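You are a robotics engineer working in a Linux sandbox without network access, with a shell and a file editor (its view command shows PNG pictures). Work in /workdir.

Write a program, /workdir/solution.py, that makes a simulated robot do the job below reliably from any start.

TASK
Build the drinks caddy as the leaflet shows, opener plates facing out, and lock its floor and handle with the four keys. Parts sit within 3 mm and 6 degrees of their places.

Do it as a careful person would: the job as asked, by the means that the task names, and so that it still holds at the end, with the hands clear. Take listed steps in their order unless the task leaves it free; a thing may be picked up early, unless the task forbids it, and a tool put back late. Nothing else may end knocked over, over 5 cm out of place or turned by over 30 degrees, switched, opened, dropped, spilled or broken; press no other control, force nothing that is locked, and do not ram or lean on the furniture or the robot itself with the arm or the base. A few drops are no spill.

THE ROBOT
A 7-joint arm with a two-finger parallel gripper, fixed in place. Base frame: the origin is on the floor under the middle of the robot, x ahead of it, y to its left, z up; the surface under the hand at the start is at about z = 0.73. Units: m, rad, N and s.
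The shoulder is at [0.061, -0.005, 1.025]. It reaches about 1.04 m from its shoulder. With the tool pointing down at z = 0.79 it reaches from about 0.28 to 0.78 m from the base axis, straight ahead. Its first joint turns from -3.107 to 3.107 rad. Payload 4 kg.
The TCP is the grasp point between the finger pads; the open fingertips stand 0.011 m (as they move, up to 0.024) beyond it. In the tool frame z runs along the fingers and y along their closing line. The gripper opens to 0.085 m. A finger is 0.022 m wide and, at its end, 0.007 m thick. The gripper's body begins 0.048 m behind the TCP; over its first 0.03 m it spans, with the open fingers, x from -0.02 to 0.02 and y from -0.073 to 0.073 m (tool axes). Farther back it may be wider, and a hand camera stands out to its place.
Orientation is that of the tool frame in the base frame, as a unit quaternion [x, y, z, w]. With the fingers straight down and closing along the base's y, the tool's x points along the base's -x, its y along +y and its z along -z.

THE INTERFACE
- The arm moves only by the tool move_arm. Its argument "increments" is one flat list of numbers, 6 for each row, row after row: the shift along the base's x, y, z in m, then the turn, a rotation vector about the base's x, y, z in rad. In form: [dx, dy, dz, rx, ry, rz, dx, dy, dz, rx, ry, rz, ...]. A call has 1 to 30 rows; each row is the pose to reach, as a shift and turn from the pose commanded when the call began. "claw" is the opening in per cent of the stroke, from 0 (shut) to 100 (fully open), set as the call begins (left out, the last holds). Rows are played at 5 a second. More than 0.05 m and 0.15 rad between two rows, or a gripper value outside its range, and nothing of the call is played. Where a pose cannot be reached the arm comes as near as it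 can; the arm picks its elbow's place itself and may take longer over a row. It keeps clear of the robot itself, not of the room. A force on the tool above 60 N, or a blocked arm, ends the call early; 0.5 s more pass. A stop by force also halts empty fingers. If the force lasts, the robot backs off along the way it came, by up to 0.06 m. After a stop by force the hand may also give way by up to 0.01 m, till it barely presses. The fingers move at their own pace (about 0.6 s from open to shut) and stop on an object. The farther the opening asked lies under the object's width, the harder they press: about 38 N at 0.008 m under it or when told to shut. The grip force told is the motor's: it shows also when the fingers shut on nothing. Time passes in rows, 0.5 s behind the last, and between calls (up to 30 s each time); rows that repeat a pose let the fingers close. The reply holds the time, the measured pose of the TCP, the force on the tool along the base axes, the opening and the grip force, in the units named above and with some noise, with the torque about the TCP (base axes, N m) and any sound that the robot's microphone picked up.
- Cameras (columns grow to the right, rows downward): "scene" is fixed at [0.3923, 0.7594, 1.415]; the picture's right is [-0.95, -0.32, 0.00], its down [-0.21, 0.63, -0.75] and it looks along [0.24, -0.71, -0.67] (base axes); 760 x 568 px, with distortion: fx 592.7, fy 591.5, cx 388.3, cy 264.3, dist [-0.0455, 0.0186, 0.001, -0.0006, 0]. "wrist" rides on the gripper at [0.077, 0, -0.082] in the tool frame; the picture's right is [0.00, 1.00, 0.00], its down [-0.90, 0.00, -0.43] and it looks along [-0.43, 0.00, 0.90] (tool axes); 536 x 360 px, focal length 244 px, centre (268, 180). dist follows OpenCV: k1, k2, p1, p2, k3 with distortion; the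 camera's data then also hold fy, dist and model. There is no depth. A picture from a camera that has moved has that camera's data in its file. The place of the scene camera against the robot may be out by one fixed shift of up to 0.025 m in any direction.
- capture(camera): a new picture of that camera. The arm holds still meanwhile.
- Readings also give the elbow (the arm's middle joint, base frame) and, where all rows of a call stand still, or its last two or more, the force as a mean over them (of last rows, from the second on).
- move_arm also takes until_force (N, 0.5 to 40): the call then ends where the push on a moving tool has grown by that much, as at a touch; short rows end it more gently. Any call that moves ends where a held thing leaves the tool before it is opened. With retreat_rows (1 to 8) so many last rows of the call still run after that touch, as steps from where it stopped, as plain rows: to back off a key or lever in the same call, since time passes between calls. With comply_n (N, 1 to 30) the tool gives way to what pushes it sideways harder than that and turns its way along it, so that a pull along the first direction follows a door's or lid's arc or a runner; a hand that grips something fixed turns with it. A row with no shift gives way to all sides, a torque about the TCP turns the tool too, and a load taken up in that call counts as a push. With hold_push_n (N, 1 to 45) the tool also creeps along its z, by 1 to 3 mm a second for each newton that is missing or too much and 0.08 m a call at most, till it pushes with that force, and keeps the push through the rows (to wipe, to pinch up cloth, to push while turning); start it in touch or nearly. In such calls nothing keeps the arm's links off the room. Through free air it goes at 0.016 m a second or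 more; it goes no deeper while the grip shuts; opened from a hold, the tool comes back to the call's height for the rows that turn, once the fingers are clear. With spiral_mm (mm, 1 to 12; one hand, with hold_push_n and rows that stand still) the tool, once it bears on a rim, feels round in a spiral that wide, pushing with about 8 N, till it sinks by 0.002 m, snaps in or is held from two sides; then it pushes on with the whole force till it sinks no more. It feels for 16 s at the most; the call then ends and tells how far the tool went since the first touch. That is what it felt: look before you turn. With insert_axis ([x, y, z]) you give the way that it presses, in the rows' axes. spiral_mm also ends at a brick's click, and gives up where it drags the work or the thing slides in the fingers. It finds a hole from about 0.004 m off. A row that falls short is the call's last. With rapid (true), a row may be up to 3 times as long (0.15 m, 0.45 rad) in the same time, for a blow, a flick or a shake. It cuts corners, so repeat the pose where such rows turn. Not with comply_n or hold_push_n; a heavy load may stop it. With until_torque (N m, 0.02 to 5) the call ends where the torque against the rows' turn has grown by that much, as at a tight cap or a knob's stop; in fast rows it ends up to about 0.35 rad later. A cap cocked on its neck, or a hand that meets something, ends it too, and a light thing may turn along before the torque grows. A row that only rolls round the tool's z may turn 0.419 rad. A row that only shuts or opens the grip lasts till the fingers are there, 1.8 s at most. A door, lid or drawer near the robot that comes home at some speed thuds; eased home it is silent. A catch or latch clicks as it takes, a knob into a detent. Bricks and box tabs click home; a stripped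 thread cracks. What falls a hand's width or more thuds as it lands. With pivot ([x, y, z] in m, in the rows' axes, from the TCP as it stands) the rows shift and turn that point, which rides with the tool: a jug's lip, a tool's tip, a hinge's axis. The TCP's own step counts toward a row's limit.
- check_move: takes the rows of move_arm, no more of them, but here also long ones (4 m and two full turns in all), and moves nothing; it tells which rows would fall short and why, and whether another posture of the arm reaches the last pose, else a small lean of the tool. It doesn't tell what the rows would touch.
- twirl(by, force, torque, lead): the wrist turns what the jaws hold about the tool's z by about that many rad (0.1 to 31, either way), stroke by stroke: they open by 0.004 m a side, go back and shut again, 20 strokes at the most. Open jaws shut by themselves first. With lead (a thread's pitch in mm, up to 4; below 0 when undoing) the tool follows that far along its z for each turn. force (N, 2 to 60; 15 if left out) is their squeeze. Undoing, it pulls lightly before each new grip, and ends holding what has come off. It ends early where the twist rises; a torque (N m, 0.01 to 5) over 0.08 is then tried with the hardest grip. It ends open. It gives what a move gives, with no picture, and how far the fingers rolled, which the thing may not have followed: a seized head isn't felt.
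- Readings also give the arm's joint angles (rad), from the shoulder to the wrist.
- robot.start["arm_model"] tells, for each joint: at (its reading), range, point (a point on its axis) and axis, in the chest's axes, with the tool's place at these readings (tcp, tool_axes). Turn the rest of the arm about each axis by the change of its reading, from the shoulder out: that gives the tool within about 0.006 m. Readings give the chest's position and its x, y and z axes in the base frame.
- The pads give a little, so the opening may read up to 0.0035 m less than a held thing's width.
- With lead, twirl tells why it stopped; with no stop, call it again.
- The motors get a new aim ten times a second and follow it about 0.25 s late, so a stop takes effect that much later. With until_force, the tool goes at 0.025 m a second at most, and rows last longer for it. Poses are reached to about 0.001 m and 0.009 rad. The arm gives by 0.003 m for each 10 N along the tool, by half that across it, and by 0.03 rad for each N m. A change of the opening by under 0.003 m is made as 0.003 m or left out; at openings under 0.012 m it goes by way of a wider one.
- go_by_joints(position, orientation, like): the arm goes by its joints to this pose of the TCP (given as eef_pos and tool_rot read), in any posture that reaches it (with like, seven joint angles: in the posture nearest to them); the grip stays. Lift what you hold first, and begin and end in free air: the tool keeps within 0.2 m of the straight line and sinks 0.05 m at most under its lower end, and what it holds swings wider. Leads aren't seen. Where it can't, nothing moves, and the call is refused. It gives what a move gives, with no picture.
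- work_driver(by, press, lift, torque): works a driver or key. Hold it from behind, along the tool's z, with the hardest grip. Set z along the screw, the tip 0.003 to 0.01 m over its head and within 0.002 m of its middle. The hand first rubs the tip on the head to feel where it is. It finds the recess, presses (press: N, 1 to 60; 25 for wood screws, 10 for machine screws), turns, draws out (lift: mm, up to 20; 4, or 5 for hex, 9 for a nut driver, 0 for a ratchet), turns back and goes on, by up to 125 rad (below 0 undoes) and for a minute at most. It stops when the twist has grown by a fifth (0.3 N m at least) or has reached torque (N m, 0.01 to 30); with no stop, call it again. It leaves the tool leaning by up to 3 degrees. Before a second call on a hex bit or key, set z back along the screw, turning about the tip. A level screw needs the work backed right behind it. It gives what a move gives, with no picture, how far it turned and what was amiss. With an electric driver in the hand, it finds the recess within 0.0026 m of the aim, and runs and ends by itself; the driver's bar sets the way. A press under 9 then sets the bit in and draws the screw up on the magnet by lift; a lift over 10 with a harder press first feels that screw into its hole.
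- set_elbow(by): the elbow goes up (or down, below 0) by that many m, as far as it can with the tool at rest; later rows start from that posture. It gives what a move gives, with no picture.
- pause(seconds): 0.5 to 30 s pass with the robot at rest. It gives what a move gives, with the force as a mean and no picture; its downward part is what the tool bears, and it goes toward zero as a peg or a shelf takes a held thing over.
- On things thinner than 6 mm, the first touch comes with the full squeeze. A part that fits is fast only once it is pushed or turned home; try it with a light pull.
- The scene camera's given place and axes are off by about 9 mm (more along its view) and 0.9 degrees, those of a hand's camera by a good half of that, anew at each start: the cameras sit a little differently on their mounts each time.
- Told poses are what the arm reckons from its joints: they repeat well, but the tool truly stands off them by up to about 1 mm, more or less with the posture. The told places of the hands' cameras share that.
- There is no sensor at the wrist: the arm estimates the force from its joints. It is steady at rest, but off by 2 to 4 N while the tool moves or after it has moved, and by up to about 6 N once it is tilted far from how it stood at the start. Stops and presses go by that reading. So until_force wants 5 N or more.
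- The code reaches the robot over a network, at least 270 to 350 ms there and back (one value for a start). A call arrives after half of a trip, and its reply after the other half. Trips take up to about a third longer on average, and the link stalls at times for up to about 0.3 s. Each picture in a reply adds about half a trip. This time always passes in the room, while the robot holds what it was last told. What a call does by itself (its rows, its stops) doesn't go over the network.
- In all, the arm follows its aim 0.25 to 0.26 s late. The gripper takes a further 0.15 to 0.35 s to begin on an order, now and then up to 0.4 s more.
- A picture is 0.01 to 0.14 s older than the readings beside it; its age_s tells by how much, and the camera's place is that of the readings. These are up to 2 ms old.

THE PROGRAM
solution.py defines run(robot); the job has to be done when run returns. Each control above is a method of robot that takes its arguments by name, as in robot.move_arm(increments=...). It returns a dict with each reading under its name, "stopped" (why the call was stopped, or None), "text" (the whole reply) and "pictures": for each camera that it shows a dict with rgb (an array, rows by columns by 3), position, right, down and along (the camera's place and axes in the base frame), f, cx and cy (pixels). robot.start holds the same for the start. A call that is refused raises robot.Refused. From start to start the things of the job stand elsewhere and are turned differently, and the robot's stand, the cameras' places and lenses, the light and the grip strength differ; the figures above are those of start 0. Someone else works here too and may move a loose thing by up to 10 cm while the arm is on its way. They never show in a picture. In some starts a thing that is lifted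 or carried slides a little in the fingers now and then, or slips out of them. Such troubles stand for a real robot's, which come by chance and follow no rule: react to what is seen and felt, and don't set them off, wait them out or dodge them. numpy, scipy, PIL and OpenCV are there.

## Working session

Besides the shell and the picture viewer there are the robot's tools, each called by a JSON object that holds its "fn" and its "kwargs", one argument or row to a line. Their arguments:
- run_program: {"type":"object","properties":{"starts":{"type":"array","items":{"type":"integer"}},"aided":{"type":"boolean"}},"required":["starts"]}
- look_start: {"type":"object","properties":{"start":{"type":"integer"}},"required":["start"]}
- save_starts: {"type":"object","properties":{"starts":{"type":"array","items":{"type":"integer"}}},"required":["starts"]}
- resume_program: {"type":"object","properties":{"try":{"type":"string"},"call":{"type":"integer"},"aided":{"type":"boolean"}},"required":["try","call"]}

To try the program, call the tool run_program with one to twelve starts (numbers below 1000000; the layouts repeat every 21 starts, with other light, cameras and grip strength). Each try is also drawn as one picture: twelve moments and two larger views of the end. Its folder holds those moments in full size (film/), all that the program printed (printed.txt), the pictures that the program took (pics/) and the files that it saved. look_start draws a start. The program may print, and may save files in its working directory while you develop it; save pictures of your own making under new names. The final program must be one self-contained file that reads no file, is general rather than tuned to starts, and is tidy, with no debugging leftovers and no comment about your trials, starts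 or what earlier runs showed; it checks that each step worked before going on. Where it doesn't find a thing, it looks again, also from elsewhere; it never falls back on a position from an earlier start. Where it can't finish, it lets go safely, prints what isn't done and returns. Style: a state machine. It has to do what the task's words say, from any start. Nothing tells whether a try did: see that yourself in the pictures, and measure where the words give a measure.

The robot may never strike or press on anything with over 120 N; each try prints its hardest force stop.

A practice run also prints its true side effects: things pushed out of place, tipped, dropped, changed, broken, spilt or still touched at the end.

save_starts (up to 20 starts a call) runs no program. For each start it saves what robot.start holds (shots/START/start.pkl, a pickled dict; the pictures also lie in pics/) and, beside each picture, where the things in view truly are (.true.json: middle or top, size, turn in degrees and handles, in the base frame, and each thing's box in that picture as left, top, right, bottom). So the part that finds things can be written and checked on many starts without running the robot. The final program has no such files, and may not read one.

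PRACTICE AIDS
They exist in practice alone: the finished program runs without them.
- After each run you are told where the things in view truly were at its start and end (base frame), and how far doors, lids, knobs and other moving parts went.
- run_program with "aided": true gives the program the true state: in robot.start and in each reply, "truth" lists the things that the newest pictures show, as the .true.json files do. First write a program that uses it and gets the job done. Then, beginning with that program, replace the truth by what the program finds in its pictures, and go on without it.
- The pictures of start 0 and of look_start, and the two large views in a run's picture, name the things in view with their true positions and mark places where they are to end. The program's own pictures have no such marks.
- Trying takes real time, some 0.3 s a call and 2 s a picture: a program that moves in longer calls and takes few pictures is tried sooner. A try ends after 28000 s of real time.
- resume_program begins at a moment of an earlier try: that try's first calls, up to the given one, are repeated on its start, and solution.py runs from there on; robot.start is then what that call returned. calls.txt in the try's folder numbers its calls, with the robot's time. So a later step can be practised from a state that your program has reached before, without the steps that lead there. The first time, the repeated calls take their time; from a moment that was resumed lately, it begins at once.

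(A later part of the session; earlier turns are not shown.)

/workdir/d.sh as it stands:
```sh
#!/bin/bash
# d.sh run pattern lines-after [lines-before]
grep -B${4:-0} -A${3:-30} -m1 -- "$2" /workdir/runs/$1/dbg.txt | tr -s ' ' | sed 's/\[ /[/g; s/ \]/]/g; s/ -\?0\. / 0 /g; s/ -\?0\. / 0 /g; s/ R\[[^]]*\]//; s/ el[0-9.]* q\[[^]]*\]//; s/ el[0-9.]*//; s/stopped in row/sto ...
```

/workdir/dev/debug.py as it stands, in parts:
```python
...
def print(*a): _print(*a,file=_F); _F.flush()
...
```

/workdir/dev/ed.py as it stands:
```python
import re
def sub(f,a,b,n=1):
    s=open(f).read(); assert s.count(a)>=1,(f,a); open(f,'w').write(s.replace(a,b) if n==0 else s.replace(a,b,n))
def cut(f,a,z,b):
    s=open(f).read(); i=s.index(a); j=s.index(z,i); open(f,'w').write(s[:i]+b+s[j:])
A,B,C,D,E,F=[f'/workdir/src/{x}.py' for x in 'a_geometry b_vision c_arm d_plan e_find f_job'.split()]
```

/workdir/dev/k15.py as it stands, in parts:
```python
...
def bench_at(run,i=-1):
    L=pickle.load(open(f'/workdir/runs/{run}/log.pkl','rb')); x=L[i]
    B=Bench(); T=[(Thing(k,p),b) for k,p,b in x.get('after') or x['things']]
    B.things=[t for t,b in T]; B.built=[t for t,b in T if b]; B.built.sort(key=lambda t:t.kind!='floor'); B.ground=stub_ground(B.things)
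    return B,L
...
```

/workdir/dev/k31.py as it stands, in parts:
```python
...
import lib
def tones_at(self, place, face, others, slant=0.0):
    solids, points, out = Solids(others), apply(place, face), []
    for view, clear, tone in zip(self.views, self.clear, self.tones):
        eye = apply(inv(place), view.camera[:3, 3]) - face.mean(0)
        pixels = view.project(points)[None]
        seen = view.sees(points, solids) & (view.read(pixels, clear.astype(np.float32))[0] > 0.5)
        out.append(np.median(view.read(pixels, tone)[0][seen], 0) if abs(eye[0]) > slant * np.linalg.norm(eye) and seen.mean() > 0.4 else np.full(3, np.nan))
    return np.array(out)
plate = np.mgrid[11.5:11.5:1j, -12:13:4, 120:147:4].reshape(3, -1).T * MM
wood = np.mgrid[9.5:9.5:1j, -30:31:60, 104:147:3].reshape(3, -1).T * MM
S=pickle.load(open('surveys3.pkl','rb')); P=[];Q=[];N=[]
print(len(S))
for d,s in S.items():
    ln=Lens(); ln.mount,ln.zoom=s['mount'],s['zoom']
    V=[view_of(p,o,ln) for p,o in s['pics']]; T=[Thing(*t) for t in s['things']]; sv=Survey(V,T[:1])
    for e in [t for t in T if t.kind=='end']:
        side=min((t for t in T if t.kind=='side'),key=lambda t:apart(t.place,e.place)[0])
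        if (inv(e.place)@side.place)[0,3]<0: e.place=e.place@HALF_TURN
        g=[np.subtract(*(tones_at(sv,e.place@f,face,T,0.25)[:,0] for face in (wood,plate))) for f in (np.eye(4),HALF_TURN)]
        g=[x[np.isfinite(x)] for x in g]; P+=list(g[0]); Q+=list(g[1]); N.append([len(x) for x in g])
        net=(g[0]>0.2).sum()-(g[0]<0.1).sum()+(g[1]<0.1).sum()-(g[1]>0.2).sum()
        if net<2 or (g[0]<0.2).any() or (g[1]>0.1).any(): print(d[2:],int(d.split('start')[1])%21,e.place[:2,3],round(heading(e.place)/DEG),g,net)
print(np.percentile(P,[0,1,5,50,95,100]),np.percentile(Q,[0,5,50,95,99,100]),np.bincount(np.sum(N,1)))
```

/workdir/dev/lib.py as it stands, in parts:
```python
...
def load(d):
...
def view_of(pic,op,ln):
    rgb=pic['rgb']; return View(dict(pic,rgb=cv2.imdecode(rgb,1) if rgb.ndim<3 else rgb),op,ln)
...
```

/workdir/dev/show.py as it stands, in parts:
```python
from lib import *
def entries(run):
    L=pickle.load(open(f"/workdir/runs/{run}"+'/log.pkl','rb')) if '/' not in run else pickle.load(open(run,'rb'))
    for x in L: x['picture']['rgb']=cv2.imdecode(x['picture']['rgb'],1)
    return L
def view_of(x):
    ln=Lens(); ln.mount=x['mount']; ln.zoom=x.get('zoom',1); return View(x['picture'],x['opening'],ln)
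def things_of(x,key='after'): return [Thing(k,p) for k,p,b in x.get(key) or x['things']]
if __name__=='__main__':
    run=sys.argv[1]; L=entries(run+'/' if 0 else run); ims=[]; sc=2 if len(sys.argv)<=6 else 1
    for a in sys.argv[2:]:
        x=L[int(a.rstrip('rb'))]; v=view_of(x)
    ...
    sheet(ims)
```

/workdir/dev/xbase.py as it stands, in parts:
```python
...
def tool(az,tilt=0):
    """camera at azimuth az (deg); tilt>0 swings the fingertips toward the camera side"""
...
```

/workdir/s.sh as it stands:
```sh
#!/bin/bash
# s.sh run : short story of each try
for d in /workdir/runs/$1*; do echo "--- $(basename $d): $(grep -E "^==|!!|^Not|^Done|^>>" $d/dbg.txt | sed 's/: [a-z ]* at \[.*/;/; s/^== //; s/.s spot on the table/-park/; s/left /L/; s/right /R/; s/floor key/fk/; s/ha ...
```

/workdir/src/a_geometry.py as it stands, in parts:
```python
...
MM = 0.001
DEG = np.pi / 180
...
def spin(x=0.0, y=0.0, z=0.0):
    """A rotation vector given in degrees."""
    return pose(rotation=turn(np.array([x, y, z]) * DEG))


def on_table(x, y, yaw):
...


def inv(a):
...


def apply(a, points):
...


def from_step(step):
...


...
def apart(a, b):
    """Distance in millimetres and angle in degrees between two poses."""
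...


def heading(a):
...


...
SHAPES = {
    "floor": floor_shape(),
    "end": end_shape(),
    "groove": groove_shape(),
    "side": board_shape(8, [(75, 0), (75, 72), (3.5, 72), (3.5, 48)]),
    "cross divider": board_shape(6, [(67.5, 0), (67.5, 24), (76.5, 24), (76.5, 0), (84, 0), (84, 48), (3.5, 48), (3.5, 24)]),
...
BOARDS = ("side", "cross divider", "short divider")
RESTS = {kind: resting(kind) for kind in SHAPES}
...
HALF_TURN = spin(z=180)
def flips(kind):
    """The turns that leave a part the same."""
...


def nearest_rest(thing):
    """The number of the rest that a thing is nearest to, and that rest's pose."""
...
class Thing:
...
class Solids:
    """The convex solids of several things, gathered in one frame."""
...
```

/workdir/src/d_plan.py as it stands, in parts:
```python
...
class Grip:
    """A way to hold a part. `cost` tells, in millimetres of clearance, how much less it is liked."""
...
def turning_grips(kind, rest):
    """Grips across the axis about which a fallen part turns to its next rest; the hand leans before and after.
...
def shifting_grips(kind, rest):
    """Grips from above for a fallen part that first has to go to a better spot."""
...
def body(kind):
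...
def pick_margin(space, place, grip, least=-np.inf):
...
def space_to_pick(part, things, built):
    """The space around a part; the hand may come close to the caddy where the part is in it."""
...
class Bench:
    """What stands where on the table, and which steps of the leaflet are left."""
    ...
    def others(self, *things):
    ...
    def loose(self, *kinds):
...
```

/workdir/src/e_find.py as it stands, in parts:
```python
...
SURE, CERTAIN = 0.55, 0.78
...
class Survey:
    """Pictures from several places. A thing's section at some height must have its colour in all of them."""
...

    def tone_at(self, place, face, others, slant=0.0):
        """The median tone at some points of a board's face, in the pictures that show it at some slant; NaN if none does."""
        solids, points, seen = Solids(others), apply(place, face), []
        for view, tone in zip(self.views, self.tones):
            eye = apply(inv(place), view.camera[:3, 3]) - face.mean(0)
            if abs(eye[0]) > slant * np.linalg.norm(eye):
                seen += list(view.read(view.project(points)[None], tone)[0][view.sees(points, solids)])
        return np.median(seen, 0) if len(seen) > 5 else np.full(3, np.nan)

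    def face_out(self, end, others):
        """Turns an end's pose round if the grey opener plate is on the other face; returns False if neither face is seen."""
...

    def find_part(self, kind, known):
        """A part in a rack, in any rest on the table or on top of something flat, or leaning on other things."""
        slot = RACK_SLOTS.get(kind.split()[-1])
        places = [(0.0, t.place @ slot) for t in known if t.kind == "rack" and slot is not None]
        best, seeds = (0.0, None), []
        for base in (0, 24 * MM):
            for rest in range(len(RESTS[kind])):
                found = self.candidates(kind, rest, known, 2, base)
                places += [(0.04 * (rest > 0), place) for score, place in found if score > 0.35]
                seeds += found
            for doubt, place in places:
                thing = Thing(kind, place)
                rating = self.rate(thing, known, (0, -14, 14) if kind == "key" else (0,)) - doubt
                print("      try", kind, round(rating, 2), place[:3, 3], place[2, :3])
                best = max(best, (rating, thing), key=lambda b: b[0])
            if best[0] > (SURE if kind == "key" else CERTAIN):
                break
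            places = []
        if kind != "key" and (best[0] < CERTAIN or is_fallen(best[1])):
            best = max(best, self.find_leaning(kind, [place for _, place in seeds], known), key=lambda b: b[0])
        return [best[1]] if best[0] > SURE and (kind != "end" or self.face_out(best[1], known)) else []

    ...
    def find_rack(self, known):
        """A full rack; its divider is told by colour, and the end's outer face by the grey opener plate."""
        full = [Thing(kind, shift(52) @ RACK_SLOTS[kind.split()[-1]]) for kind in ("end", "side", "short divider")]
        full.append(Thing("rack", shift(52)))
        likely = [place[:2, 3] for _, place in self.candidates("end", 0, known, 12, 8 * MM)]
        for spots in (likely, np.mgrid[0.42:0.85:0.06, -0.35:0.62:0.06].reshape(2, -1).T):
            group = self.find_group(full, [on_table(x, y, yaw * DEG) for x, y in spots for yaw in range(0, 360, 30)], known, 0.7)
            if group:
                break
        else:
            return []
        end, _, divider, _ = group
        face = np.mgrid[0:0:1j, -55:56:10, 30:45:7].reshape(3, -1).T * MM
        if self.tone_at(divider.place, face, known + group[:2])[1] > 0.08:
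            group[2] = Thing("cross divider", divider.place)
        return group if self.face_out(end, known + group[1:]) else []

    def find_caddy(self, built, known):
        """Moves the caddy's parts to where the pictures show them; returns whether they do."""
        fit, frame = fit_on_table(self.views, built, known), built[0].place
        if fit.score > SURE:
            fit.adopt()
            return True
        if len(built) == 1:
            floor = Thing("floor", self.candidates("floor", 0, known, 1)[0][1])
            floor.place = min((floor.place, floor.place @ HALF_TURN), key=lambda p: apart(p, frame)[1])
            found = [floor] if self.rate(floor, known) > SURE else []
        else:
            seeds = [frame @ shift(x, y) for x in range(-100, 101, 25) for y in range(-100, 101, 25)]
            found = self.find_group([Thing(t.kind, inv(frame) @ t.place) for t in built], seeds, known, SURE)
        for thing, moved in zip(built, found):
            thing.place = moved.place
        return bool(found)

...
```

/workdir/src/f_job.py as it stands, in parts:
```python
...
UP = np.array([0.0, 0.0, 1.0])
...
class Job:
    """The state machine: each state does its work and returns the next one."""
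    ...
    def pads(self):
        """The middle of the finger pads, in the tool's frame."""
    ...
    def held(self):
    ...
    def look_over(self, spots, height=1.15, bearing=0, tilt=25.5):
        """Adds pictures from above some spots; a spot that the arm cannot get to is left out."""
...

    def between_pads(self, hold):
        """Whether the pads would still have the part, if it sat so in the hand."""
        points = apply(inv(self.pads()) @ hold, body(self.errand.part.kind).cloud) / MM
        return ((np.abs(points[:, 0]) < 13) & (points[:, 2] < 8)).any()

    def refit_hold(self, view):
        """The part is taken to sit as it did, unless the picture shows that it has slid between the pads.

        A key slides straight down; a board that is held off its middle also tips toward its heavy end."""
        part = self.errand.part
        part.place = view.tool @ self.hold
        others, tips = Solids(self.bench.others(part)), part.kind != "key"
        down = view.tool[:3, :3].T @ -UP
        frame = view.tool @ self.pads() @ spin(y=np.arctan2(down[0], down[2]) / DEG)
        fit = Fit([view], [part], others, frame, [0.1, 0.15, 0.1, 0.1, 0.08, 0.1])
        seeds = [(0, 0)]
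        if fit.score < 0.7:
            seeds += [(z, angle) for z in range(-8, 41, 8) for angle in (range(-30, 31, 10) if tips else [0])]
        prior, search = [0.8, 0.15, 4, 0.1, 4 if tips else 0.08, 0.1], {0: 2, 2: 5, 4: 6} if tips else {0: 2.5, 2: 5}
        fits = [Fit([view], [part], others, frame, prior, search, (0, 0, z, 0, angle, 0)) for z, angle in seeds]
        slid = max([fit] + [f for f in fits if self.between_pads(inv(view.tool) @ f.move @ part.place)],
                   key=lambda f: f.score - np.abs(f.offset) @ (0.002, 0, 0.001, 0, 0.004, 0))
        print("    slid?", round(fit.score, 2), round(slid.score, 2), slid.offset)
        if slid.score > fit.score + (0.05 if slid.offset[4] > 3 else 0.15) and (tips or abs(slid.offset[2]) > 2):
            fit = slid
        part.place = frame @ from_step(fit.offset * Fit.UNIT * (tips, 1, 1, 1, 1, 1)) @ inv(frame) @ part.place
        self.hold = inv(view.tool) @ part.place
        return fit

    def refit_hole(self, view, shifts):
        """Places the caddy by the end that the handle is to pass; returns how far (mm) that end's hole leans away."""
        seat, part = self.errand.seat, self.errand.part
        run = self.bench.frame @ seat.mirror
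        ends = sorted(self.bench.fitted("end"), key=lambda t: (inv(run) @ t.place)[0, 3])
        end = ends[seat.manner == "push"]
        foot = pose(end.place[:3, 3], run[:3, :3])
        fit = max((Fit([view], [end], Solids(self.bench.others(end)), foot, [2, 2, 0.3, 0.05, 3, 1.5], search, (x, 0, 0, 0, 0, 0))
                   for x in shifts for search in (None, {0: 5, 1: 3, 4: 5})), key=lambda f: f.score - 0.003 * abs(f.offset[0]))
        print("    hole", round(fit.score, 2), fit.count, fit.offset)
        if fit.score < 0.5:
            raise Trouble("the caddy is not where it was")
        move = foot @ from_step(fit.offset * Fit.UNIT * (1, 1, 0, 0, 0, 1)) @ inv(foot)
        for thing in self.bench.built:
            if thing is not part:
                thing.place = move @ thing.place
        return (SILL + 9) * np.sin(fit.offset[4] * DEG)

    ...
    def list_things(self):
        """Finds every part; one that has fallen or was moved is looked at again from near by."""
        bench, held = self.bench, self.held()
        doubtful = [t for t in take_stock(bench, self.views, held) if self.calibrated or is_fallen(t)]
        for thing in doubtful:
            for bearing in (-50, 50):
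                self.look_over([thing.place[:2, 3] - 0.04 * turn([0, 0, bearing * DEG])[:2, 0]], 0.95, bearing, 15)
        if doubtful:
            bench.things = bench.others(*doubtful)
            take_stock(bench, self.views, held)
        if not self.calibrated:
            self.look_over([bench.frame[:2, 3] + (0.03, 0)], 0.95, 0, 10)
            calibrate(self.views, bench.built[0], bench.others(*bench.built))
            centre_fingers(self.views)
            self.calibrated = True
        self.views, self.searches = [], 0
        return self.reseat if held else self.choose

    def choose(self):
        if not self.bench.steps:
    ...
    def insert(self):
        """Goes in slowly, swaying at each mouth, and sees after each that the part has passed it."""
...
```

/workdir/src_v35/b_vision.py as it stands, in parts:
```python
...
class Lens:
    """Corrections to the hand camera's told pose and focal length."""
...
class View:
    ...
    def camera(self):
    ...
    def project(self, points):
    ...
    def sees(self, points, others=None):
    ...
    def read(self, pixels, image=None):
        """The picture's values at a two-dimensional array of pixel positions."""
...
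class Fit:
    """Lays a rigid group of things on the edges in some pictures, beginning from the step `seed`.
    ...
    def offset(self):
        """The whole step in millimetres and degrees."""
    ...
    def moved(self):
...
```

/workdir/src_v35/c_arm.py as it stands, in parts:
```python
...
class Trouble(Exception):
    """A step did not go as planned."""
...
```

```bash
cd /workdir && python - <<'EOF'
import sys; sys.path.insert(0,'dev')
from ed import *
cut(E,'    def tone_at(self','    def find_part(self','''    def tones_at(self, place, face, others, slant=0.0):
        """For each picture, the tones at those points of a board's face that it shows at more than some slant."""
        solids, points, shown = Solids(others), apply(place, face), []
        for view, clear, tone in zip(self.views, self.clear, self.tones):
            eye, pixels = apply(inv(place), view.camera[:3, 3]) - face.mean(0), view.project(points)[None]
            seen = view.sees(points, solids) & (view.read(pixels, clear.astype(np.float32))[0] > 0.5)
            shown.append(view.read(pixels, tone)[0][seen & (abs(eye[0]) > slant * np.linalg.norm(eye))])
        return shown

    def plate_votes(self, end, things):
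        """How many more pictures put the grey opener plate on an end's face +x than on its other face."""
        faces = [np.mgrid[9.5:9.5:1j, -30:31:60, 104:147:3], np.mgrid[11.5:11.5:1j, -12:13:4, 120:147:4]]
        votes = 0
        for sense, place in ((1, end.place), (-1, end.place @ HALF_TURN)):
            for wood, plate in zip(*(self.tones_at(place, face.reshape(3, -1).T * MM, things, 0.25) for face in faces)):
                if len(wood) > 12 and len(plate) > 20:
                    greyness = np.median(wood[:, 0]) - np.median(plate[:, 0])
                    votes += sense * (int(greyness > 0.22) - int(greyness < 0.1))
        print("      plate", votes)
        return votes

''')
sub(E,'''        return [best[1]] if best[0] > SURE and (kind != "end" or self.face_out(best[1], known)) else []''','''        return [best[1]] if best[0] > SURE else []''')
sub(E,'''"""A full rack; its divider is told by colour, and the end's outer face by the grey opener plate."""''','''"""A full rack; its divider is told by colour."""''')
cut(E,'        end, _, divider, _ = group\n','    def find_caddy','''        face = np.mgrid[0:0:1j, -55:56:10, 30:45:7].reshape(3, -1).T * MM
        shown = np.vstack(self.tones_at(group[2].place, face, known + group[:2]))
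        if len(shown) < 10:
            return []
        if np.median(shown[:, 1]) > 0.08:
            group[2] = Thing("cross divider", group[2].place)
        return group

''')
sub(F,'''        self.views, self.searches = [], 0
        return self.reseat if held else self.choose

''','''        return self.read_plates

    def read_plates(self):
        """Finds out on which face each loose end has its opener plate, if need be by looks from before the faces."""
        things = self.bench.others(*self.held())
        for end in [t for t in self.bench.loose("end") if t in things]:
            spots = [apply(end.place, (x, y, 0.13))[:2] for y in (0, -0.07, 0.07) for x in (0.16, -0.16)]
            while abs(votes := Survey(self.views, things).plate_votes(end, things)) < 2 and spots:
                self.look_over([spots.pop(0)])
            if not votes:
                raise Trouble("an end's opener plate is not to be seen")
            if votes < 0:
                end.place = end.place @ HALF_TURN
        self.views, self.searches = [], 0
        return self.reseat if self.held() else self.choose

''')
EOF
cd dev && cat > k32.py <<'EOF'
from lib import *
import lib
lib.print=lambda *a:None
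S=pickle.load(open('surveys3.pkl','rb')); R=[];D=[]
for d,s in S.items():
    ln=Lens(); ln.mount,ln.zoom=s['mount'],s['zoom']
    V=[view_of(p,o,ln) for p,o in s['pics']]; T=[Thing(*t) for t in s['things']]; t0=time.time(); sv=Survey(V,T); t1=time.time()-t0
    for e in [t for t in T if t.kind=='end']:
        side=min((t for t in T if t.kind=='side'),key=lambda t:apart(t.place,e.place)[0])
        if (inv(e.place)@side.place)[0,3]<0: e.place=e.place@HALF_TURN
        R.append(sv.plate_votes(e,T))
    face = np.mgrid[0:0:1j, -55:56:10, 30:45:7].reshape(3, -1).T * MM
    for t in T:
        if 'divider' in t.kind:
            x=np.vstack(sv.tones_at(t.place,face,[o for o in T if o.kind in('floor','leaflet','end','side')]))
            D.append((t.kind[0]=='c',np.median(x[:,1]) if len(x) else np.nan,len(x)))
print(np.unique(R,return_counts=True),t1)
D=np.array(D)
for c in (0,1): x=D[D[:,0]==c]; print(c,np.isnan(x).sum(),np.nanpercentile(x[:,1],[0,5,50,95,100]),np.nanpercentile(x[:,2],[0,5,50,95,100]))
EOF
OMP_NUM_THREADS=1 python k32.py
```

```text
(array([0, 1, 2, 3, 4, 5]), array([11, 12, 68, 50, 28,  3])) 0.06072258949279785
0 1 [-0.21 -0.15 -0.13 -0.07 -0.04] [  0.    53.25  73.   123.5  133.  ]
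1 0 [0.29 0.31 0.33 0.39 0.41] [ 36.    43.    94.   112.75 125.  ]
```

```bash
cd /workdir && W=170 ./d.sh 036_start340 "== handle's first end" 60
```

```text
== handle's first end: handle at [0.691, 0.212, 0.7] merit 2.2 grip [-42.6 0 26.4] z [0.6 0 -0.7]
[265] 562s m1 [0.5 0.1 40.1 -0.1 -0.2 0.0] -> [0.5632, 0.2589, 0.9355] F[0.7, 0.1, -2.5] w14.8 
[266] 563s m1 [0. 0 0 0 0 0.] c45 -> [0.5633, 0.259, 0.9363] F[0.6, -0.4, -1.6] w37.9 
[267] 565s m5 [134.2 -88.7 0.1 35.0 2.8 9.4] -> [0.6974, 0.1701, 0.9356] F[0.6, -0.3, -2.2] w37.9 
[268] 567s m4 [0.0 0.0 -139.5 -0.0 0.0 0.0] -> [0.6981, 0.1708, 0.797] F[-1.4, -0.2, -0.5] w37.9 
[269] picture 63
refit handle x1 score 0.9 n250 off [-1.3 0.1 0.4 0 0 0.0]
[270] 569s m1 [-0.0 -1.5 -0.1 0 0 -0.] -> [0.6977, 0.169, 0.797] F[-0.8, 0.2, -1.0] w37.9 
take
[271] 571s m8 [0. 0 -40. 0 0 0.] u12 -> [0.6973, 0.1691, 0.7559] F[-0.3, 0.6, -1.5] w37.9 
[272] 573s m1 [0. 0 0 0 0 0.] c0 -> [0.6974, 0.1692, 0.7568] F[-0.9, 0.6, 0.1] w26.0 
lift
[273] 574s m3 [0. 0 35. 0 0 0.] -> [0.6971, 0.1687, 0.7911] F[-0.7, 0.6, -2.3] w26.0 
carry
[274] 577s m8 [-0.2 -0.2 224.0 0.0 -0.0 -0.0] -> [0.6966, 0.1689, 1.0156] F[0.0, 0.3, -1.6] w26.0 
[275] 580s m8 [-135.1 -184.6 -0.0 -1.9 -0.0 -9.2] -> [0.5613, -0.0162, 1.0153] F[0.8, 1.0, -0.4] w26.0 
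[276] picture 64
slid? 0.6 0.6 [-0.1 0.0 0.1 0 -0.2 0.0]
refit_hold handle x1 score 0.6 n207 off [-0.1 0.0 0.1 0 -0.2 0.0]
[277] 583s m3 [0.1 0.2 -79.8 0.1 0.0 0.0] -> [0.5621, -0.0148, 0.9359] F[0.4, -0.8, 0.0] w26.0 
align
[278] picture 65
slid? 0.5 0.6 [3.0 -0.0 -3.5 0.0 -3.8 -0.0]
refit_hold handle x1 score 0.5 n208 off [-0.0 -0.0 0.1 0 -0.1 -0.0]
hole 0.9 199 [-1.2 0.2 -0.0 -0.0 -0.2 -0.3]
[279] 586s m1 [-1.4 13.5 -0.5 0.1 0.0 -0.4] -> [0.5605, -0.0021, 0.9354] F[-1.5, 0.9, -2.1] w26.0 
[280] 587s m1 [-0.2 0.1 0.6 0 0 -0.] -> [0.5606, -0.0021, 0.9358] F[-0.6, 0.6, -2.3] w26.0 
[281] picture 66
slid? 0.5 0.7 [-0.5 -0.0 4.4 0 6.4 0.0]
refit_hold handle x1 score 0.7 n202 off [-0.5 -0.0 4.4 0 6.4 0.0]
hole 0.9 202 [-0.5 0.0 -0.1 -0.0 -0.1 0.0]
[282] 590s m1 [0.3 1.6 4.6 -6.3 0.1 0.1] -> [0.5612, -0.0009, 0.9] F[0.7, 1.2, -1.1] w26.0 
[283] 591s m1 [0.5 0.0 -0.5 0 0 -0.] -> [0.5613, -0.0005, 0.9402] F[0.6, 0.7, -0.9] w26.0 
[284] picture 67
slid? 0.6 0.7 [2.1 0.0 -0.5 0 -4.7 -0.]
refit_hold handle x1 score 0.6 n203 off [-0.0 -0.0 0.0 0 -0.1 -0.0]
hole 0.9 189 [0.4 0.0 -0.1 -0.0 -0.1 -0.0]
[285] 594s m1 [0.2 0.5 0.1 0 0 -0.] -> [0.5621, 0.0003, 0.9399] F[0.5, 1.0, -0.8] w26.0 
enter_hole
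[286] 601s m30 [0.2 8.8 -0.4 0 0 0.] u10 -> [0.562, 0.0093, 0.9397] F[0.0, 0.2, -1.3] w26.0 
[287] 608s m30 [-0.0 5.3 0.2 -0.0 -0.0 -0.0] u10 -> [0.5616, 0.0146, 0.9395] F[0.6, 0.7, -0.7] w26.0 
[288] 614s m25 [0.0 3.6 -0.3 -0.0 -0.0 -0.0] u10 -> [0.5621, 0.0187, 0.939] F[0.5, 0.0, -2.6] w26.0 
[289] picture 68
hole 0.9 221 [-0.4 0.0 0.0 -0.0 0.1 -0.0]
gone 14.8
thread
[290] 618s m13 [0.3 24.9 -0.8 0 0 0.] u12 -> [0.5619, 0.0433, 0.9387] F[0.0, 0.2, -0.8] w26.0 
[291] picture 69
hole 0.9 290 [-0.0 -0.1 -0.2 -0.0 0.1 0.0]
short 82.7
[292] 620s m1 [-1.3 -0.7 0.8 0 0 0.] -> [0.5613, 0.0424, 0.9394] F[1.0, -0.2, -1.8] w26.0 
[293] 623s m13 [0.2 24.9 -0.8 0 0 0.] u12 -> [0.5611, 0.0674, 0.9384] F[0.7, 0.0, -1.6] w26.0 
[294] picture 70
hole 0.9 302 [0.1 -0.0 -0.1 -0.0 0.0 0.0]
short 58.4
[295] 628s m13 [0.2 24.9 -0.8 0 0 0.] u12 -> [0.5613, 0.0919, 0.9379] F[0.6, -0.5, -0.5] w26.0 
[296] picture 71
hole 0.9 298 [-0.2 -0.1 0.3 -0.0 2.8 0.1]
short 42.2
[297] 632s m13 [0.2 24.9 -0.8 0 0 0.] u12 -> [0.5616, 0.118, 0.9361] F[1.3, 1.4, -1.5] w26.0 
[298] picture 72
```

```bash
cd /workdir && python - <<'EOF'
import sys; sys.path.insert(0,'dev')
from ed import *
cut(F,'    def refit_hold(self, view):','    def refit_hole(','''    def refit_hold(self, view):
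        """The part is taken to sit as it did, unless the picture shows that it has slid between the pads.

        A key slides straight down; a long part may also tip toward its heavy end, or sit off along its length."""
        part = self.errand.part
        part.place = view.tool @ self.hold
        others, tips = Solids(self.bench.others(part)), part.kind != "key"
        down = view.tool[:3, :3].T @ -UP
        frame = view.tool @ self.pads() @ spin(y=np.arctan2(down[0], down[2]) / DEG)
        fit = Fit([view], [part], others, frame, [0.1, 0.15, 0.1, 0.1, 0.08, 0.1])
        seeds = [(0, 0)]
        if fit.score < 0.7:
            seeds += [(z, angle) for z in range(-8, 41, 8) for angle in (range(-30, 31, 10) if tips else [0])]
        prior, search = [0.8, 0.15, 4, 0.1, 4 if tips else 0.08, 0.1], {0: 2, 2: 5, 4: 6} if tips else {0: 2.5, 2: 5}
        fits = [Fit([view], [part], others, frame, prior, search, (0, 0, z, 0, angle, 0)) for z, angle in seeds]
        slid = max([fit] + [f for f in fits if self.between_pads(inv(view.tool) @ f.move @ part.place)],
                   key=lambda f: f.score - np.abs(f.offset) @ (0.002, 0, 0.001, 0, 0.004, 0))
        print("    slid?", round(fit.score, 2), round(slid.score, 2), slid.offset)
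        if slid.score > fit.score + (0.05 if slid.offset[4] > 3 else 0.15) and (tips or abs(slid.offset[2]) > 2):
            fit = slid
        if fit.score < 0.8 and part.kind in BOARDS + ("handle",):
            fits = [Fit([view], [part], others, frame, [2, 0.15, 1, 0.1, 1, 0.1], {0: 7, 2: 2, 4: 2}, (x, 0, 0, 0, 0, 0))
                    for x in range(-108, 109, 12)]
            slid = max([fit] + [f for f in fits if f.count > 60 and self.between_pads(inv(view.tool) @ f.move @ part.place)],
                       key=lambda f: f.score)
            print("    along?", round(fit.score, 2), round(slid.score, 2), slid.count, slid.offset)
            fit = slid if slid.score > max(fit.score + 0.12, 0.75) else fit
        part.place = frame @ from_step(fit.offset * Fit.UNIT * (tips, 1, 1, 1, 1, 1)) @ inv(frame) @ part.place
        self.hold = inv(view.tool) @ part.place
        return fit

''')
EOF
cd dev && cat > k33.py <<'EOF'
from lib import *
import lib
from types import SimpleNamespace as NS
def job_at(x):
    j=Job.__new__(Job); B=Bench(); T=[(Thing(k,p),b) for k,p,b in x['things']]
    B.things=[t for t,b in T]; B.built=[t for t,b in T if b]; j.bench=B; j.hold=x['hold']
    part=B.things[x['part']]; w={'handle':26,'side':8,'end':18,'key':28}.get(part.kind,6)
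    j.errand=NS(part=part,grip=NS(width=w if abs(w-x['opening'])<4 else x['opening']))
    ln=Lens(); ln.mount=x['mount']; ln.zoom=x.get('zoom',1)
    return j,view_of(x['picture'],x['opening'],ln)
if __name__=='__main__':
  out=[]; lib.print=lambda *a:out.append(a)
  for f in sorted(sum([glob.glob(f'/workdir/runs/{a}*/log.pkl') for a in sys.argv[1:]],[])):
    L=pickle.load(open(f,'rb'))
    for i,x in enumerate(L):
        if x['hold'] is None or x['part'] is None or x['state'] not in('carry','align','park','insert','reseat','set_down'): continue
        if x['things'][x['part']][0] in('key','end') or x['seat']=='handle': continue
        j,v=job_at(x); out.clear(); t0=time.time(); j.refit_hold(v)
        if len(out)>1 and out[1][2]>out[1][1]+0.04: print(f.split('/')[-2],i,x['state'],x['seat'],*out[1],f'{time.time()-t0:.1f}s',flush=True)
EOF
(OMP_NUM_THREADS=1 timeout 500 python k33.py 036 > /tmp/o1 &  OMP_NUM_THREADS=1 timeout 500 python k33.py 035 > /tmp/o2; wait); cat /tmp/o1 /tmp/o2
```

```text
036_start340 64 carry handle's first end     along? 0.61 0.97 145 [-62.41   0.02   0.44   0.     2.19  -0.  ] 1.3s
036_start340 65 align handle's first end     along? 0.54 0.96 147 [-62.02  -0.04   1.33   0.     2.68  -0.03] 1.3s
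036_start340 66 align handle's first end     along? 0.7 0.98 146 [-61.77   0.01   2.12  -0.     3.1    0.03] 1.2s
036_start340 67 align handle's first end     along? 0.66 0.98 149 [-60.44  -0.02  -3.19  -0.    -1.36   0.04] 1.3s
036_start347 11 carry handle's spot on the table     along? 0.7 0.84 291 [-1.79 -0.85  2.95 -0.01 -0.83  0.11] 0.5s
036_start347 12 park handle's spot on the table     along? 0.77 0.85 289 [-1.81 -0.31  2.73 -0.03 -1.23 -0.04] 0.5s
036_start351 55 align far side     along? 0.72 0.84 166 [-0.78 -0.14  0.67 -0.    0.09 -0.11] 0.3s
036_start351 71 carry far side     along? 0.79 0.88 128 [-0.28 -0.11  2.75  0.09  1.32  0.02] 0.3s
035_start328 60 carry short divider     along? 0.73 0.79 106 [-0.13 -0.01  0.3   0.01  0.34 -0.02] 0.2s
035_start329 43 insert near side     along? 0.72 0.84 120 [ 1.51  0.16  2.34 -0.02 -2.18  0.05] 0.2s
035_start329 60 carry short divider     along? 0.78 0.83 107 [11.44 -0.02 -1.87 -0.    0.4   0.04] 0.2s
035_start331 53 carry cross divider     along? 0.76 0.82 150 [-0.24  0.21 -1.59  0.09  0.61 -0.22] 0.3s
```

```bash
cd /workdir && python - <<'EOF'
import sys; sys.path.insert(0,'dev')
from ed import *
sub(F,'''            slid = max([fit] + [f for f in fits if f.count > 60 and self.between_pads(inv(view.tool) @ f.move @ part.place)],
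                       key=lambda f: f.score)
''','''            slid = max([fit] + [f for f in fits if abs(f.offset[0]) > 6 and f.count > 60 and self.between_pads(view, f)],
                       key=lambda f: f.score)
''')
sub(F,'''        slid = max([fit] + [f for f in fits if self.between_pads(inv(view.tool) @ f.move @ part.place)],
''','''        slid = max([fit] + [f for f in fits if self.between_pads(view, f)],
''')
cut(F,'    def between_pads(self, hold):','    def refit_hold','''    def between_pads(self, view, fit):
        """Whether the pads would still have the part, if it sat in the hand as a fit has it."""
        points = apply(inv(view.tool @ self.pads()) @ fit.moved()[0].place, body(self.errand.part.kind).cloud) / MM
        return ((np.abs(points[:, 0]) < 13) & (points[:, 2] < 8)).any()

''')
EOF
./s.sh 036_start349 1500; ./s.sh 036_start348 1500; cd dev; cat > k34.py <<'EOF'
from k15 import *
B,L=bench_at('036_start349')
print(len(L),[(i,x['state'],x['seat']) for i,x in enumerate(L)][-30:])
for t in B.things: print('   ',t.kind,t.place[:3,3].round(3).tolist(),round(heading(t.place)/DEG),t in B.built, t.place[2,:3], nearest_rest(t)[0])
EOF
OMP_NUM_THREADS=1 python k34.py
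```

```text
--- 036_start349: handle-park; !! lift : arm did not get to its pose (stopped in row 3: held thing Lthe tool; commanded pose is now measured one) key-park; handle-park; Lend; Rend; Lfk; Rfk; far side; near side; cross; !! retry cross does not go in short; h1; handle; Lhk; Rhk; !! carry : arm did not get to its pose (stopped in row 4: held thing Lthe tool; commanded pose is now measured one) key-park; !! take : fingers met something at key key-park; !! take : fingers met something at key key-park; !! take : fingers met something at key key-park; !! take : fingers met something at key key-park; !! take : fingers met something at key key-park; !! take : fingers met something at key key-park; !! take : fingers met something at key key-park; !! take : fingers met something at key key-park; !! take : fingers met something at key Not done, because fingers met something at key. Still to be put in: Rhk. 
--- 036_start348: handle-park;  2 key-park; floor's site; Lend; Rend; !! carry : arm did not get to its pose (stopped in row 2: held thing Lthe tool; commanded pose is now measured one) end-park; !! take : fingers met something at end end-park; !! take : fingers met something at end end-park; !! take : fingers met something at end end-park; !! carry : arm did not get to its pose (stopped in row 17: held thing Lthe tool; commanded pose is now measured one) end-park; !! carry : arm did not get to its pose (None)  2 !! set_down : there is no room to put end down !! search : arm did not get to its pose (stopped in row 5: held thing Lthe tool; commanded pose is now measured one) !! list_things : end is not to be seen Not done, because end is not to be seen. Still to be put in: Rend, Lfk, right floor key, far side, near side, cross, short divider, h1, handle, left hk, right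 handle key. 
173 [(143, 'search', "key's spot on the table"), (144, 'search', "key's spot on the table"), (145, 'search', "key's spot on the table"), (146, 'search', "key's spot on the table"), (147, 'search', "key's spot on the table"), (148, 'approach', "key's spot on the table"), (149, 'search', "key's spot on the table"), (150, 'search', "key's spot on the table"), (151, 'search', "key's spot on the table"), (152, 'search', "key's spot on the table"), (153, 'search', "key's spot on the table"), (154, 'search', "key's spot on the table"), (155, 'search', "key's spot on the table"), (156, 'approach', "key's spot on the table"), (157, 'search', "key's spot on the table"), (158, 'search', "key's spot on the table"), (159, 'search', "key's spot on the table"), (160, 'search', "key's spot on the table"), (161, 'search', "key's spot on the table"), (162, 'search', "key's spot on the table"), (163, 'search', "key's spot on the table"), (164, 'approach', "key's spot on the table"), (165, 'search', "key's spot on the table"), (166, 'search', "key's spot on the table"), (167, 'search', "key's spot on the table"), (168, 'search', "key's spot on the table"), (169, 'search', "key's spot on the table"), (170, 'search', "key's spot on the table"), (171, 'search', "key's spot on the table"), (172, 'approach', "key's spot on the table")]
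    floor [0.575, 0.06, 0.73] 84 True [0. 0. 1.] 0
    leaflet [0.786, 0.053, 0.73] 5 False [0. 0. 1.] 0
    end [0.583, 0.136, 0.73] 84 True [0. 0. 1.] 0
    side [0.647, 0.052, 0.754] -6 True [-0.  0.  1.] 0
    cross divider [0.575, 0.06, 0.778] 84 True [0. 0. 1.] 0
    rack [0.58, 0.29, 0.73] 97 False [0. 0. 1.] 0
    end [0.567, -0.017, 0.73] -96 True [0. 0. 1.] 0
    side [0.503, 0.067, 0.754] 174 True [0. 0. 1.] 0
    short divider [0.575, 0.06, 0.778] 174 True [0. 0. 1.] 0
    rack [0.649, -0.24, 0.73] -102 False [0. 0. 1.] 0
    key block [0.418, 0.07, 0.73] 90 False [0. 0. 1.] 0
    key [0.585, 0.152, 0.732] 84 True [0. 0. 1.] 0
    key [0.583, 0.153, 0.899] 84 True [0. 0. 1.] 0
    key [0.566, -0.032, 0.732] -96 True [0. 0. 1.] 0
    handle [0.573, 0.06, 0.903] 84 True [0. 0. 1.] 0
    key [0.599, -0.16, 0.735] -77 False [-1.  0.  0.] 2
```

```bash
cd /workdir/dev && python show.py 036_start349 172 171 && cd .. && grep -n "key's spot" runs/036_start349/dbg.txt | tail -3 | cut -c1-200; tail -45 runs/036_start349/dbg.txt | tr -s ' ' | cut -c1-190 | grep -A14 "== key" | head -24
```

```text
1074:== key's spot on the table: key at [0.599, -0.16, 0.735] merit -4.9 grip [-18.4   0.   21. ] z [ 1. -0. -0.]
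1107:== key's spot on the table: key at [0.599, -0.161, 0.735] merit -5.4 grip [-18.4   0.   21. ] z [ 1. -0. -0.]
1139:== key's spot on the table: key at [0.599, -0.16, 0.735] merit -7.4 grip [-20.81  -7.66  21.  ] z [ 0.94  0.34 -0.  ]
== key's spot on the table: key at [0.599, -0.16, 0.735] merit -7.4 grip [-20.81 -7.66 21. ] z [ 0.94 0.34 -0. ]
 [638] 1252s move 1 [0. 0. 0. 0. 0. 0.] c63 -> [0.5851, 0.45, 1.0447] R[ 0. -0.3 -0.1] F[-0.3, -0.1, -0.3] T[0.05, -0.08, 0.11] w54.3 el1.30 q[ 0.5 0.9 -0.9] 
 [639] 1256s move 14 [ -4.86 -621.55 0.7 1.79 5.17 -38.88] -> [0.5805, -0.1709, 1.0463] R[ 1.6 5.3 -38.8] F[-1.2, -0.4, -0.9] T[0.04, -0.28, 0.08] w54.3 el1.39 q[-0.8 0.5 -1. ] 
 [640] 1259s move 6 [ -0.08 -0.23 -249.07 0.03 -0.04 0.01] -> [0.5805, -0.1724, 0.7962] R[0. 0. 0.] F[-1.7, 0.3, -0.2] T[-0.07, -0.34, 0.01] w54.3 el1.32 q[-0.6 0.8 -0.6] 
 [641] picture 172
 refit key x1 score 0.98 n100 off [-0.18 -0.49 0. 0. -0. 0.58]
 [642] 1261s move 1 [-0.48 0.09 0.03 0.03 -0.04 0.58] -> [0.5805, -0.1725, 0.7964] R[ 0.4 -0.4 0.6] F[-1.7, 0.0, -0.5] T[-0.04, -0.19, -0.04] w54.3 el1.32 q[-0.6 0.8 -0.6] 
 [643] 1262s move 1 [-0.2 0.21 -0.03 -0. -0. 0. ] -> [0.5795, -0.172, 0.7965] R[0. 0. 0.] F[-1.4, -0.2, -0.4] T[-0.03, -0.1, 0.02] w54.3 el1.32 q[-0.6 0.8 -0.6] 
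 take
 [644] 1264s move 8 [ 0. -0. -40. 0. 0. 0.] u12 -> [0.5823, -0.1695, 0.7706] R[-0.2 -1.1 0.5] F[-2.7, 1.0, 2.3] T[-0.02, -0.15, 0.0] w55.1 el1.31 q[-0.6 0.8 -0.5] stopped in row 8: the force
!! trouble in take : the fingers met something at the key
 give_up
 recover
 [645] 1266s move 3 [-2.56 -2.36 25.77 0.09 1.22 -0.51] -> [0.5802, -0.1716, 0.796] R[-0.1 1.5 -0.5] F[-1.4, 1.2, -0.7] T[-0.18, -0.25, 0.15] w54.3 el1.32 q[-0.6 0.8 -0.6] 
 recover
```

View /workdir/pics/a.png

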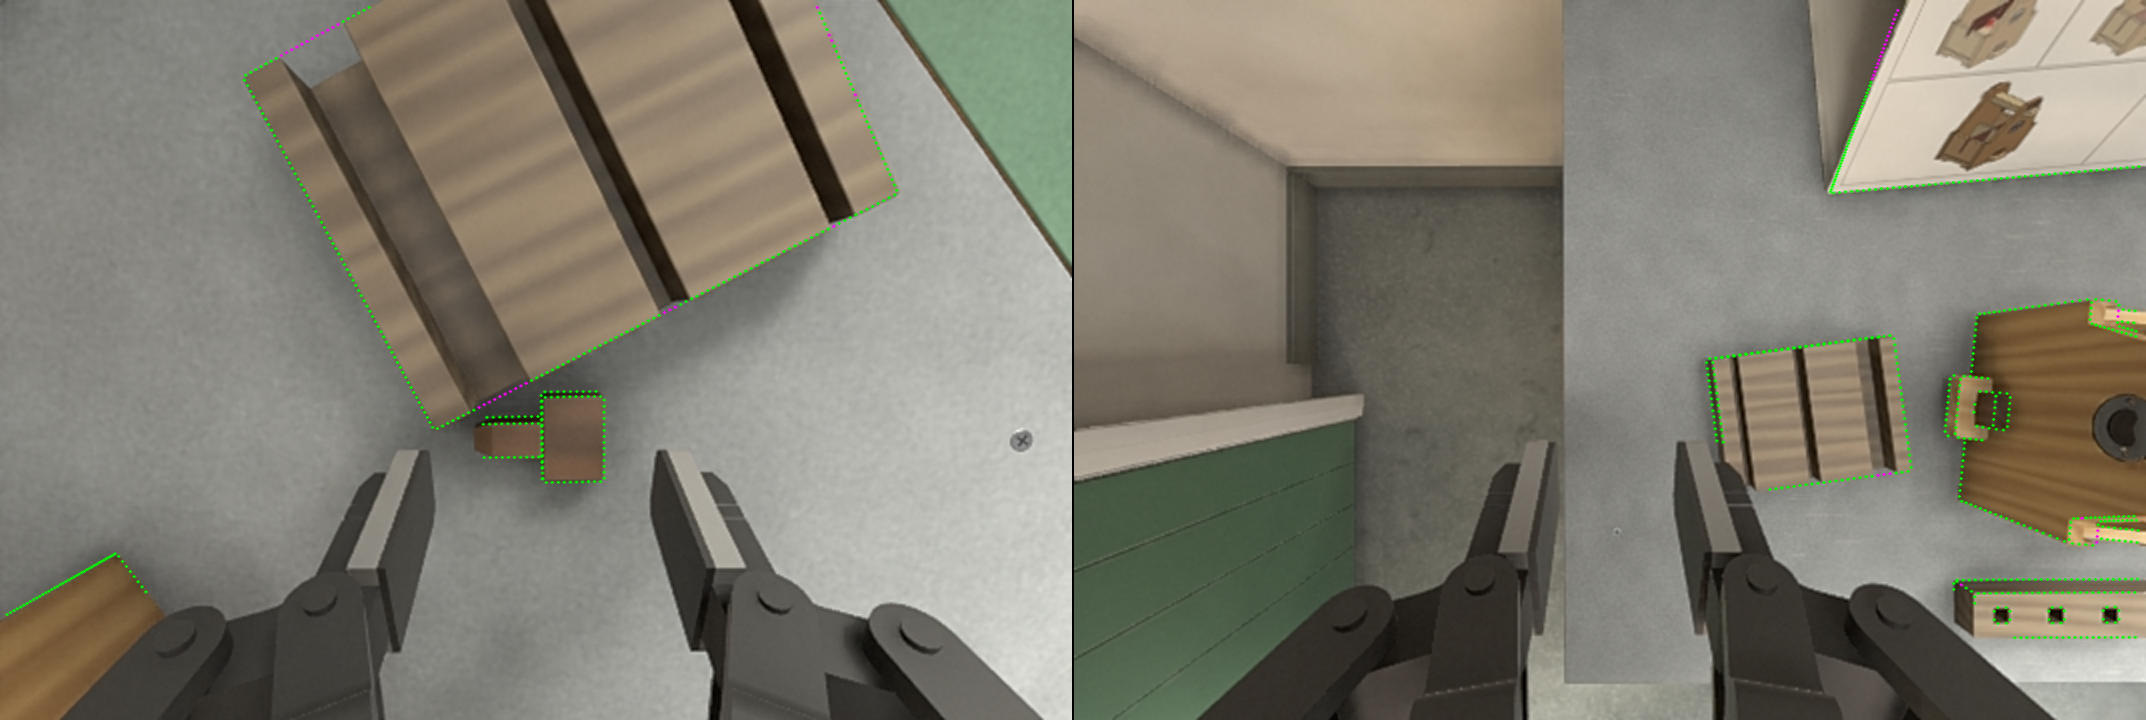

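```bash
cd /workdir/dev && cat > k35.py <<'EOF'
from k15 import *
import lib
def extra(kind,rest):
    R=RESTS[kind][rest]; grips=[]
    # off-centre grips on the whole key, and grips on the shank or head alone
    for solid in (None,0,1):
        pts=apply(R,body(kind).cloud if solid is None else SHAPES[kind].solids[solid][1])/MM
        low,high=pts.min(0),pts.max(0); size=high-low; mid=(low+high)/2
        whole=apply(R,body(kind).cloud)/MM
        for axis,toward in ((1,0),(1,180),(0,90),(0,-90)):
            for along in (0,8,-8,14,-14):
                for tilt in (0,20,-20):
                    height=max(1.5+11*np.sin(abs(tilt)*DEG),high[2]-24)
                    point=np.r_[mid[:2]+np.roll((along,0),1-axis),height]
                    between_=whole[np.abs(whole[:,1-axis]-point[1-axis])<12.5]
                    touched=pts[np.abs(pts[:,1-axis]-point[1-axis])<11]
                    if np.ptp(between_[:,axis])>size[axis]+0.5 or np.ptp(touched[:,1-axis])<6: continue
                    g=Grip(size[axis],point,toward,tilt,cost=abs(tilt)/8+size[axis]/20+abs(along)/4,spare=8,frame=inv(R)); g.tag=(solid,axis,along,tilt); grips.append(g)
    return grips
B,L=bench_at('036_start349'); key=B.things[-1]
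X=extra('key',2); print(len(X))
sp=space_to_pick(key,B.things,B.built)
m=sorted([(round(max(pick_margin(sp,key.place@f,g) for f in flips('key')),1),g.tag) for g in X],key=lambda a:-a[0]); print(m[:8])
rng=np.random.default_rng(0); res=[]
for run in ('036_start349','036_start341','036_start343','035_start322'):
  B,L=bench_at(run); key=[t for t in B.things if t.kind=='key'][-1]; B.built=[t for t in B.built if t is not key]
  S=Solids(B.others(key)); n=0
  while n<60:
    p=on_table(B.frame[0,3]+rng.uniform(-0.22,0.15),B.frame[1,3]+rng.uniform(-0.3,0.3),rng.uniform(-3.14,3.14))@RESTS['key'][2]
    gap=S.gap(body('key'),p,0.05)/MM
    if gap<0.5 or gap>49: continue
    n+=1; key.place=p; sp=space_to_pick(key,B.things,B.built)
    def best(G):
        b=-9
        for g in G:
            for f in flips('key'): b=max(b,pick_margin(sp,p@f,g,b))
            if b>3: break
        return b
    a=best(turning_grips('key',2)+shifting_grips('key',2)); b=best(X) if a<3 else a
    res.append((gap,a,b))
res=np.array(res)
for lo,hi in ((0,5),(5,10),(10,20),(20,50)):
    r=res[(res[:,0]>=lo)&(res[:,0]<hi)]; print(lo,hi,len(r),(r[:,1]>0.5).mean(),(r[:,1:].max(1)>0.5).mean())
EOF
OMP_NUM_THREADS=1 timeout 550 python k35.py
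```

```text
102
[(np.float64(9.2), (None, 0, -14, 20)), (np.float64(8.4), (None, 0, -14, 0)), (np.float64(4.0), (None, 0, -8, 20)), (np.float64(3.2), (None, 0, -8, 0)), (np.float64(2.4), (None, 0, -14, -20)), (np.float64(2.1), (None, 0, -8, -20)), (np.float64(1.4), (None, 0, -14, -20)), (np.float64(-0.7), (0, 1, 14, -20))]
0 5 35 0.6285714285714286 0.8857142857142857
5 10 29 0.6896551724137931 1.0
10 20 61 0.9672131147540983 0.9836065573770492
20 50 115 0.9826086956521739 1.0
```

```bash
cd /workdir && grep -n "^==\|^!!" runs/036_start348/dbg.txt | cut -c1-170; W=190 ./d.sh 036_start348 "== end's spot" 16
```

```text
77:== handle's spot on the table: handle at [0.747, 0.114, 0.73] merit 8.3 grip [ 0.    0.   31.52] z [ 0. -0. -1.]
106:== key's spot on the table: key at [0.602, 0.262, 0.73] merit -0.4 grip [ 7.38  0.   53.71] z [-0.31 -0.   -0.95]
137:== key's spot on the table: key at [0.506, 0.03, 0.73] merit 0.6 grip [-0.   0.  55.5] z [ 0. -0. -1.]
170:== floor's site: floor at [0.613, 0.12, 0.73] merit 8.4 grip [-98.     0.    29.13] z [ 0. -0. -1.]
188:== left end: end at [0.619, 0.322, 0.738] merit 8.7 grip [  0.    0.  189.4] z [-0. -0. -1.]
233:== right end: end at [0.573, -0.065, 0.738] merit 8.7 grip [ -0.    0.  189.4] z [ 0. -0. -1.]
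247:!! trouble in carry : the arm did not get to its pose (stopped in row 2: the held thing left the tool; the commanded pose is now the measured one)
356:== end's spot on the table: end at [0.541, -0.108, 0.821] merit 3.6 grip [-21.5    0.     5.75] z [ 1. -0. -0.]
365:!! trouble in take : the fingers met something at the end
390:== end's spot on the table: end at [0.541, -0.107, 0.821] merit 3.5 grip [-21.5    0.     5.75] z [ 1. -0. -0.]
399:!! trouble in take : the fingers met something at the end
422:== end's spot on the table: end at [0.541, -0.108, 0.821] merit 3.5 grip [-21.5    0.     5.75] z [ 1. -0. -0.]
431:!! trouble in take : the fingers met something at the end
457:== end's spot on the table: end at [0.541, -0.108, 0.821] merit 3.4 grip [-21.5    0.     5.75] z [ 1. -0. -0.]
472:!! trouble in carry : the arm did not get to its pose (stopped in row 17: the held thing left the tool; the commanded pose is now the measured one)
573:== end's spot on the table: end at [0.549, 0.075, 0.766] merit 7.9 grip [-16.82   0.   201.85] z [ 1. -0. -0.]
592:!! trouble in carry : the arm did not get to its pose (None)
620:!! trouble in set_down : there is no room to put the end down
644:!! trouble in set_down : there is no room to put the end down
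655:!! trouble in search : the arm did not get to its pose (stopped in row 5: the held thing left the tool; the commanded pose is now the measured one)
767:!! trouble in list_things : the end is not to be seen
== end's spot on the table: end at [0.541, -0.108, 0.821] merit 3.6 grip [-21.5 0 5.7] z [1. 0 -0.]
[152] 311s m1 [0.3 -0.3 22.7 0.0 -0.0 0.0] -> [0.4811, -0.1795, 0.8751] F[0.6, -2.3, -3.4] w29.9 
[153] 312s m1 [0. 0 0 0 0 0.] c19 -> [0.4813, -0.1794, 0.875] F[0.6, -2.2, -3.4] w16.1 
[154] 316s m12 [42.5 47.6 0.0 22.6 19.0 -80.7] -> [0.5246, -0.132, 0.8756] F[0.7, -0.8, -2.2] w16.1 
[155] picture 40
refit end x1 score 0.9 n248 off [-0.5 0.2 0.2 -0.0 0.0 -0.0]
[156] 317s m1 [-0.7 -0.2 -0.1 0 0 0.] -> [0.5234, -0.1325, 0.8751] F[1.5, -1.1, -1.9] w16.1 
take
[157] 320s m8 [9.1 12.6 -36.8 0 0 0.] u12 -> [0.5315, -0.1203, 0.844] F[-1.5, -2.4, -0.1] w16.1 stop 8: force
!! trouble in take : the fingers met something at the end
recover
[158] 321s m4 [-8.1 -12.0 31.2 0.1 -0.0 -0.0] -> [0.5231, -0.1327, 0.8743] F[0.2, -0.7, -0.9] w16.1 
search
[159] 323s m4 [-0.2 -0.2 169.4 0.0 -0.0 0.0] -> [0.5227, -0.1335, 1.0445] F[0.3, -2.2, -2.0] w16.1 
[160] 324s m1 [0. 0 0 0 0 0.] c35 -> [0.5227, -0.1337, 1.0442] F[0.4, -2.1, -2.0] w29.9 
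[161] 326s m6 [102.1 -37.0 -0.0 -29.5 -17.0 29.2] -> [0.6259, -0.1696, 1.0442] F[-0.4, 0.2, -2.1] w29.9 
[162] picture 41
```

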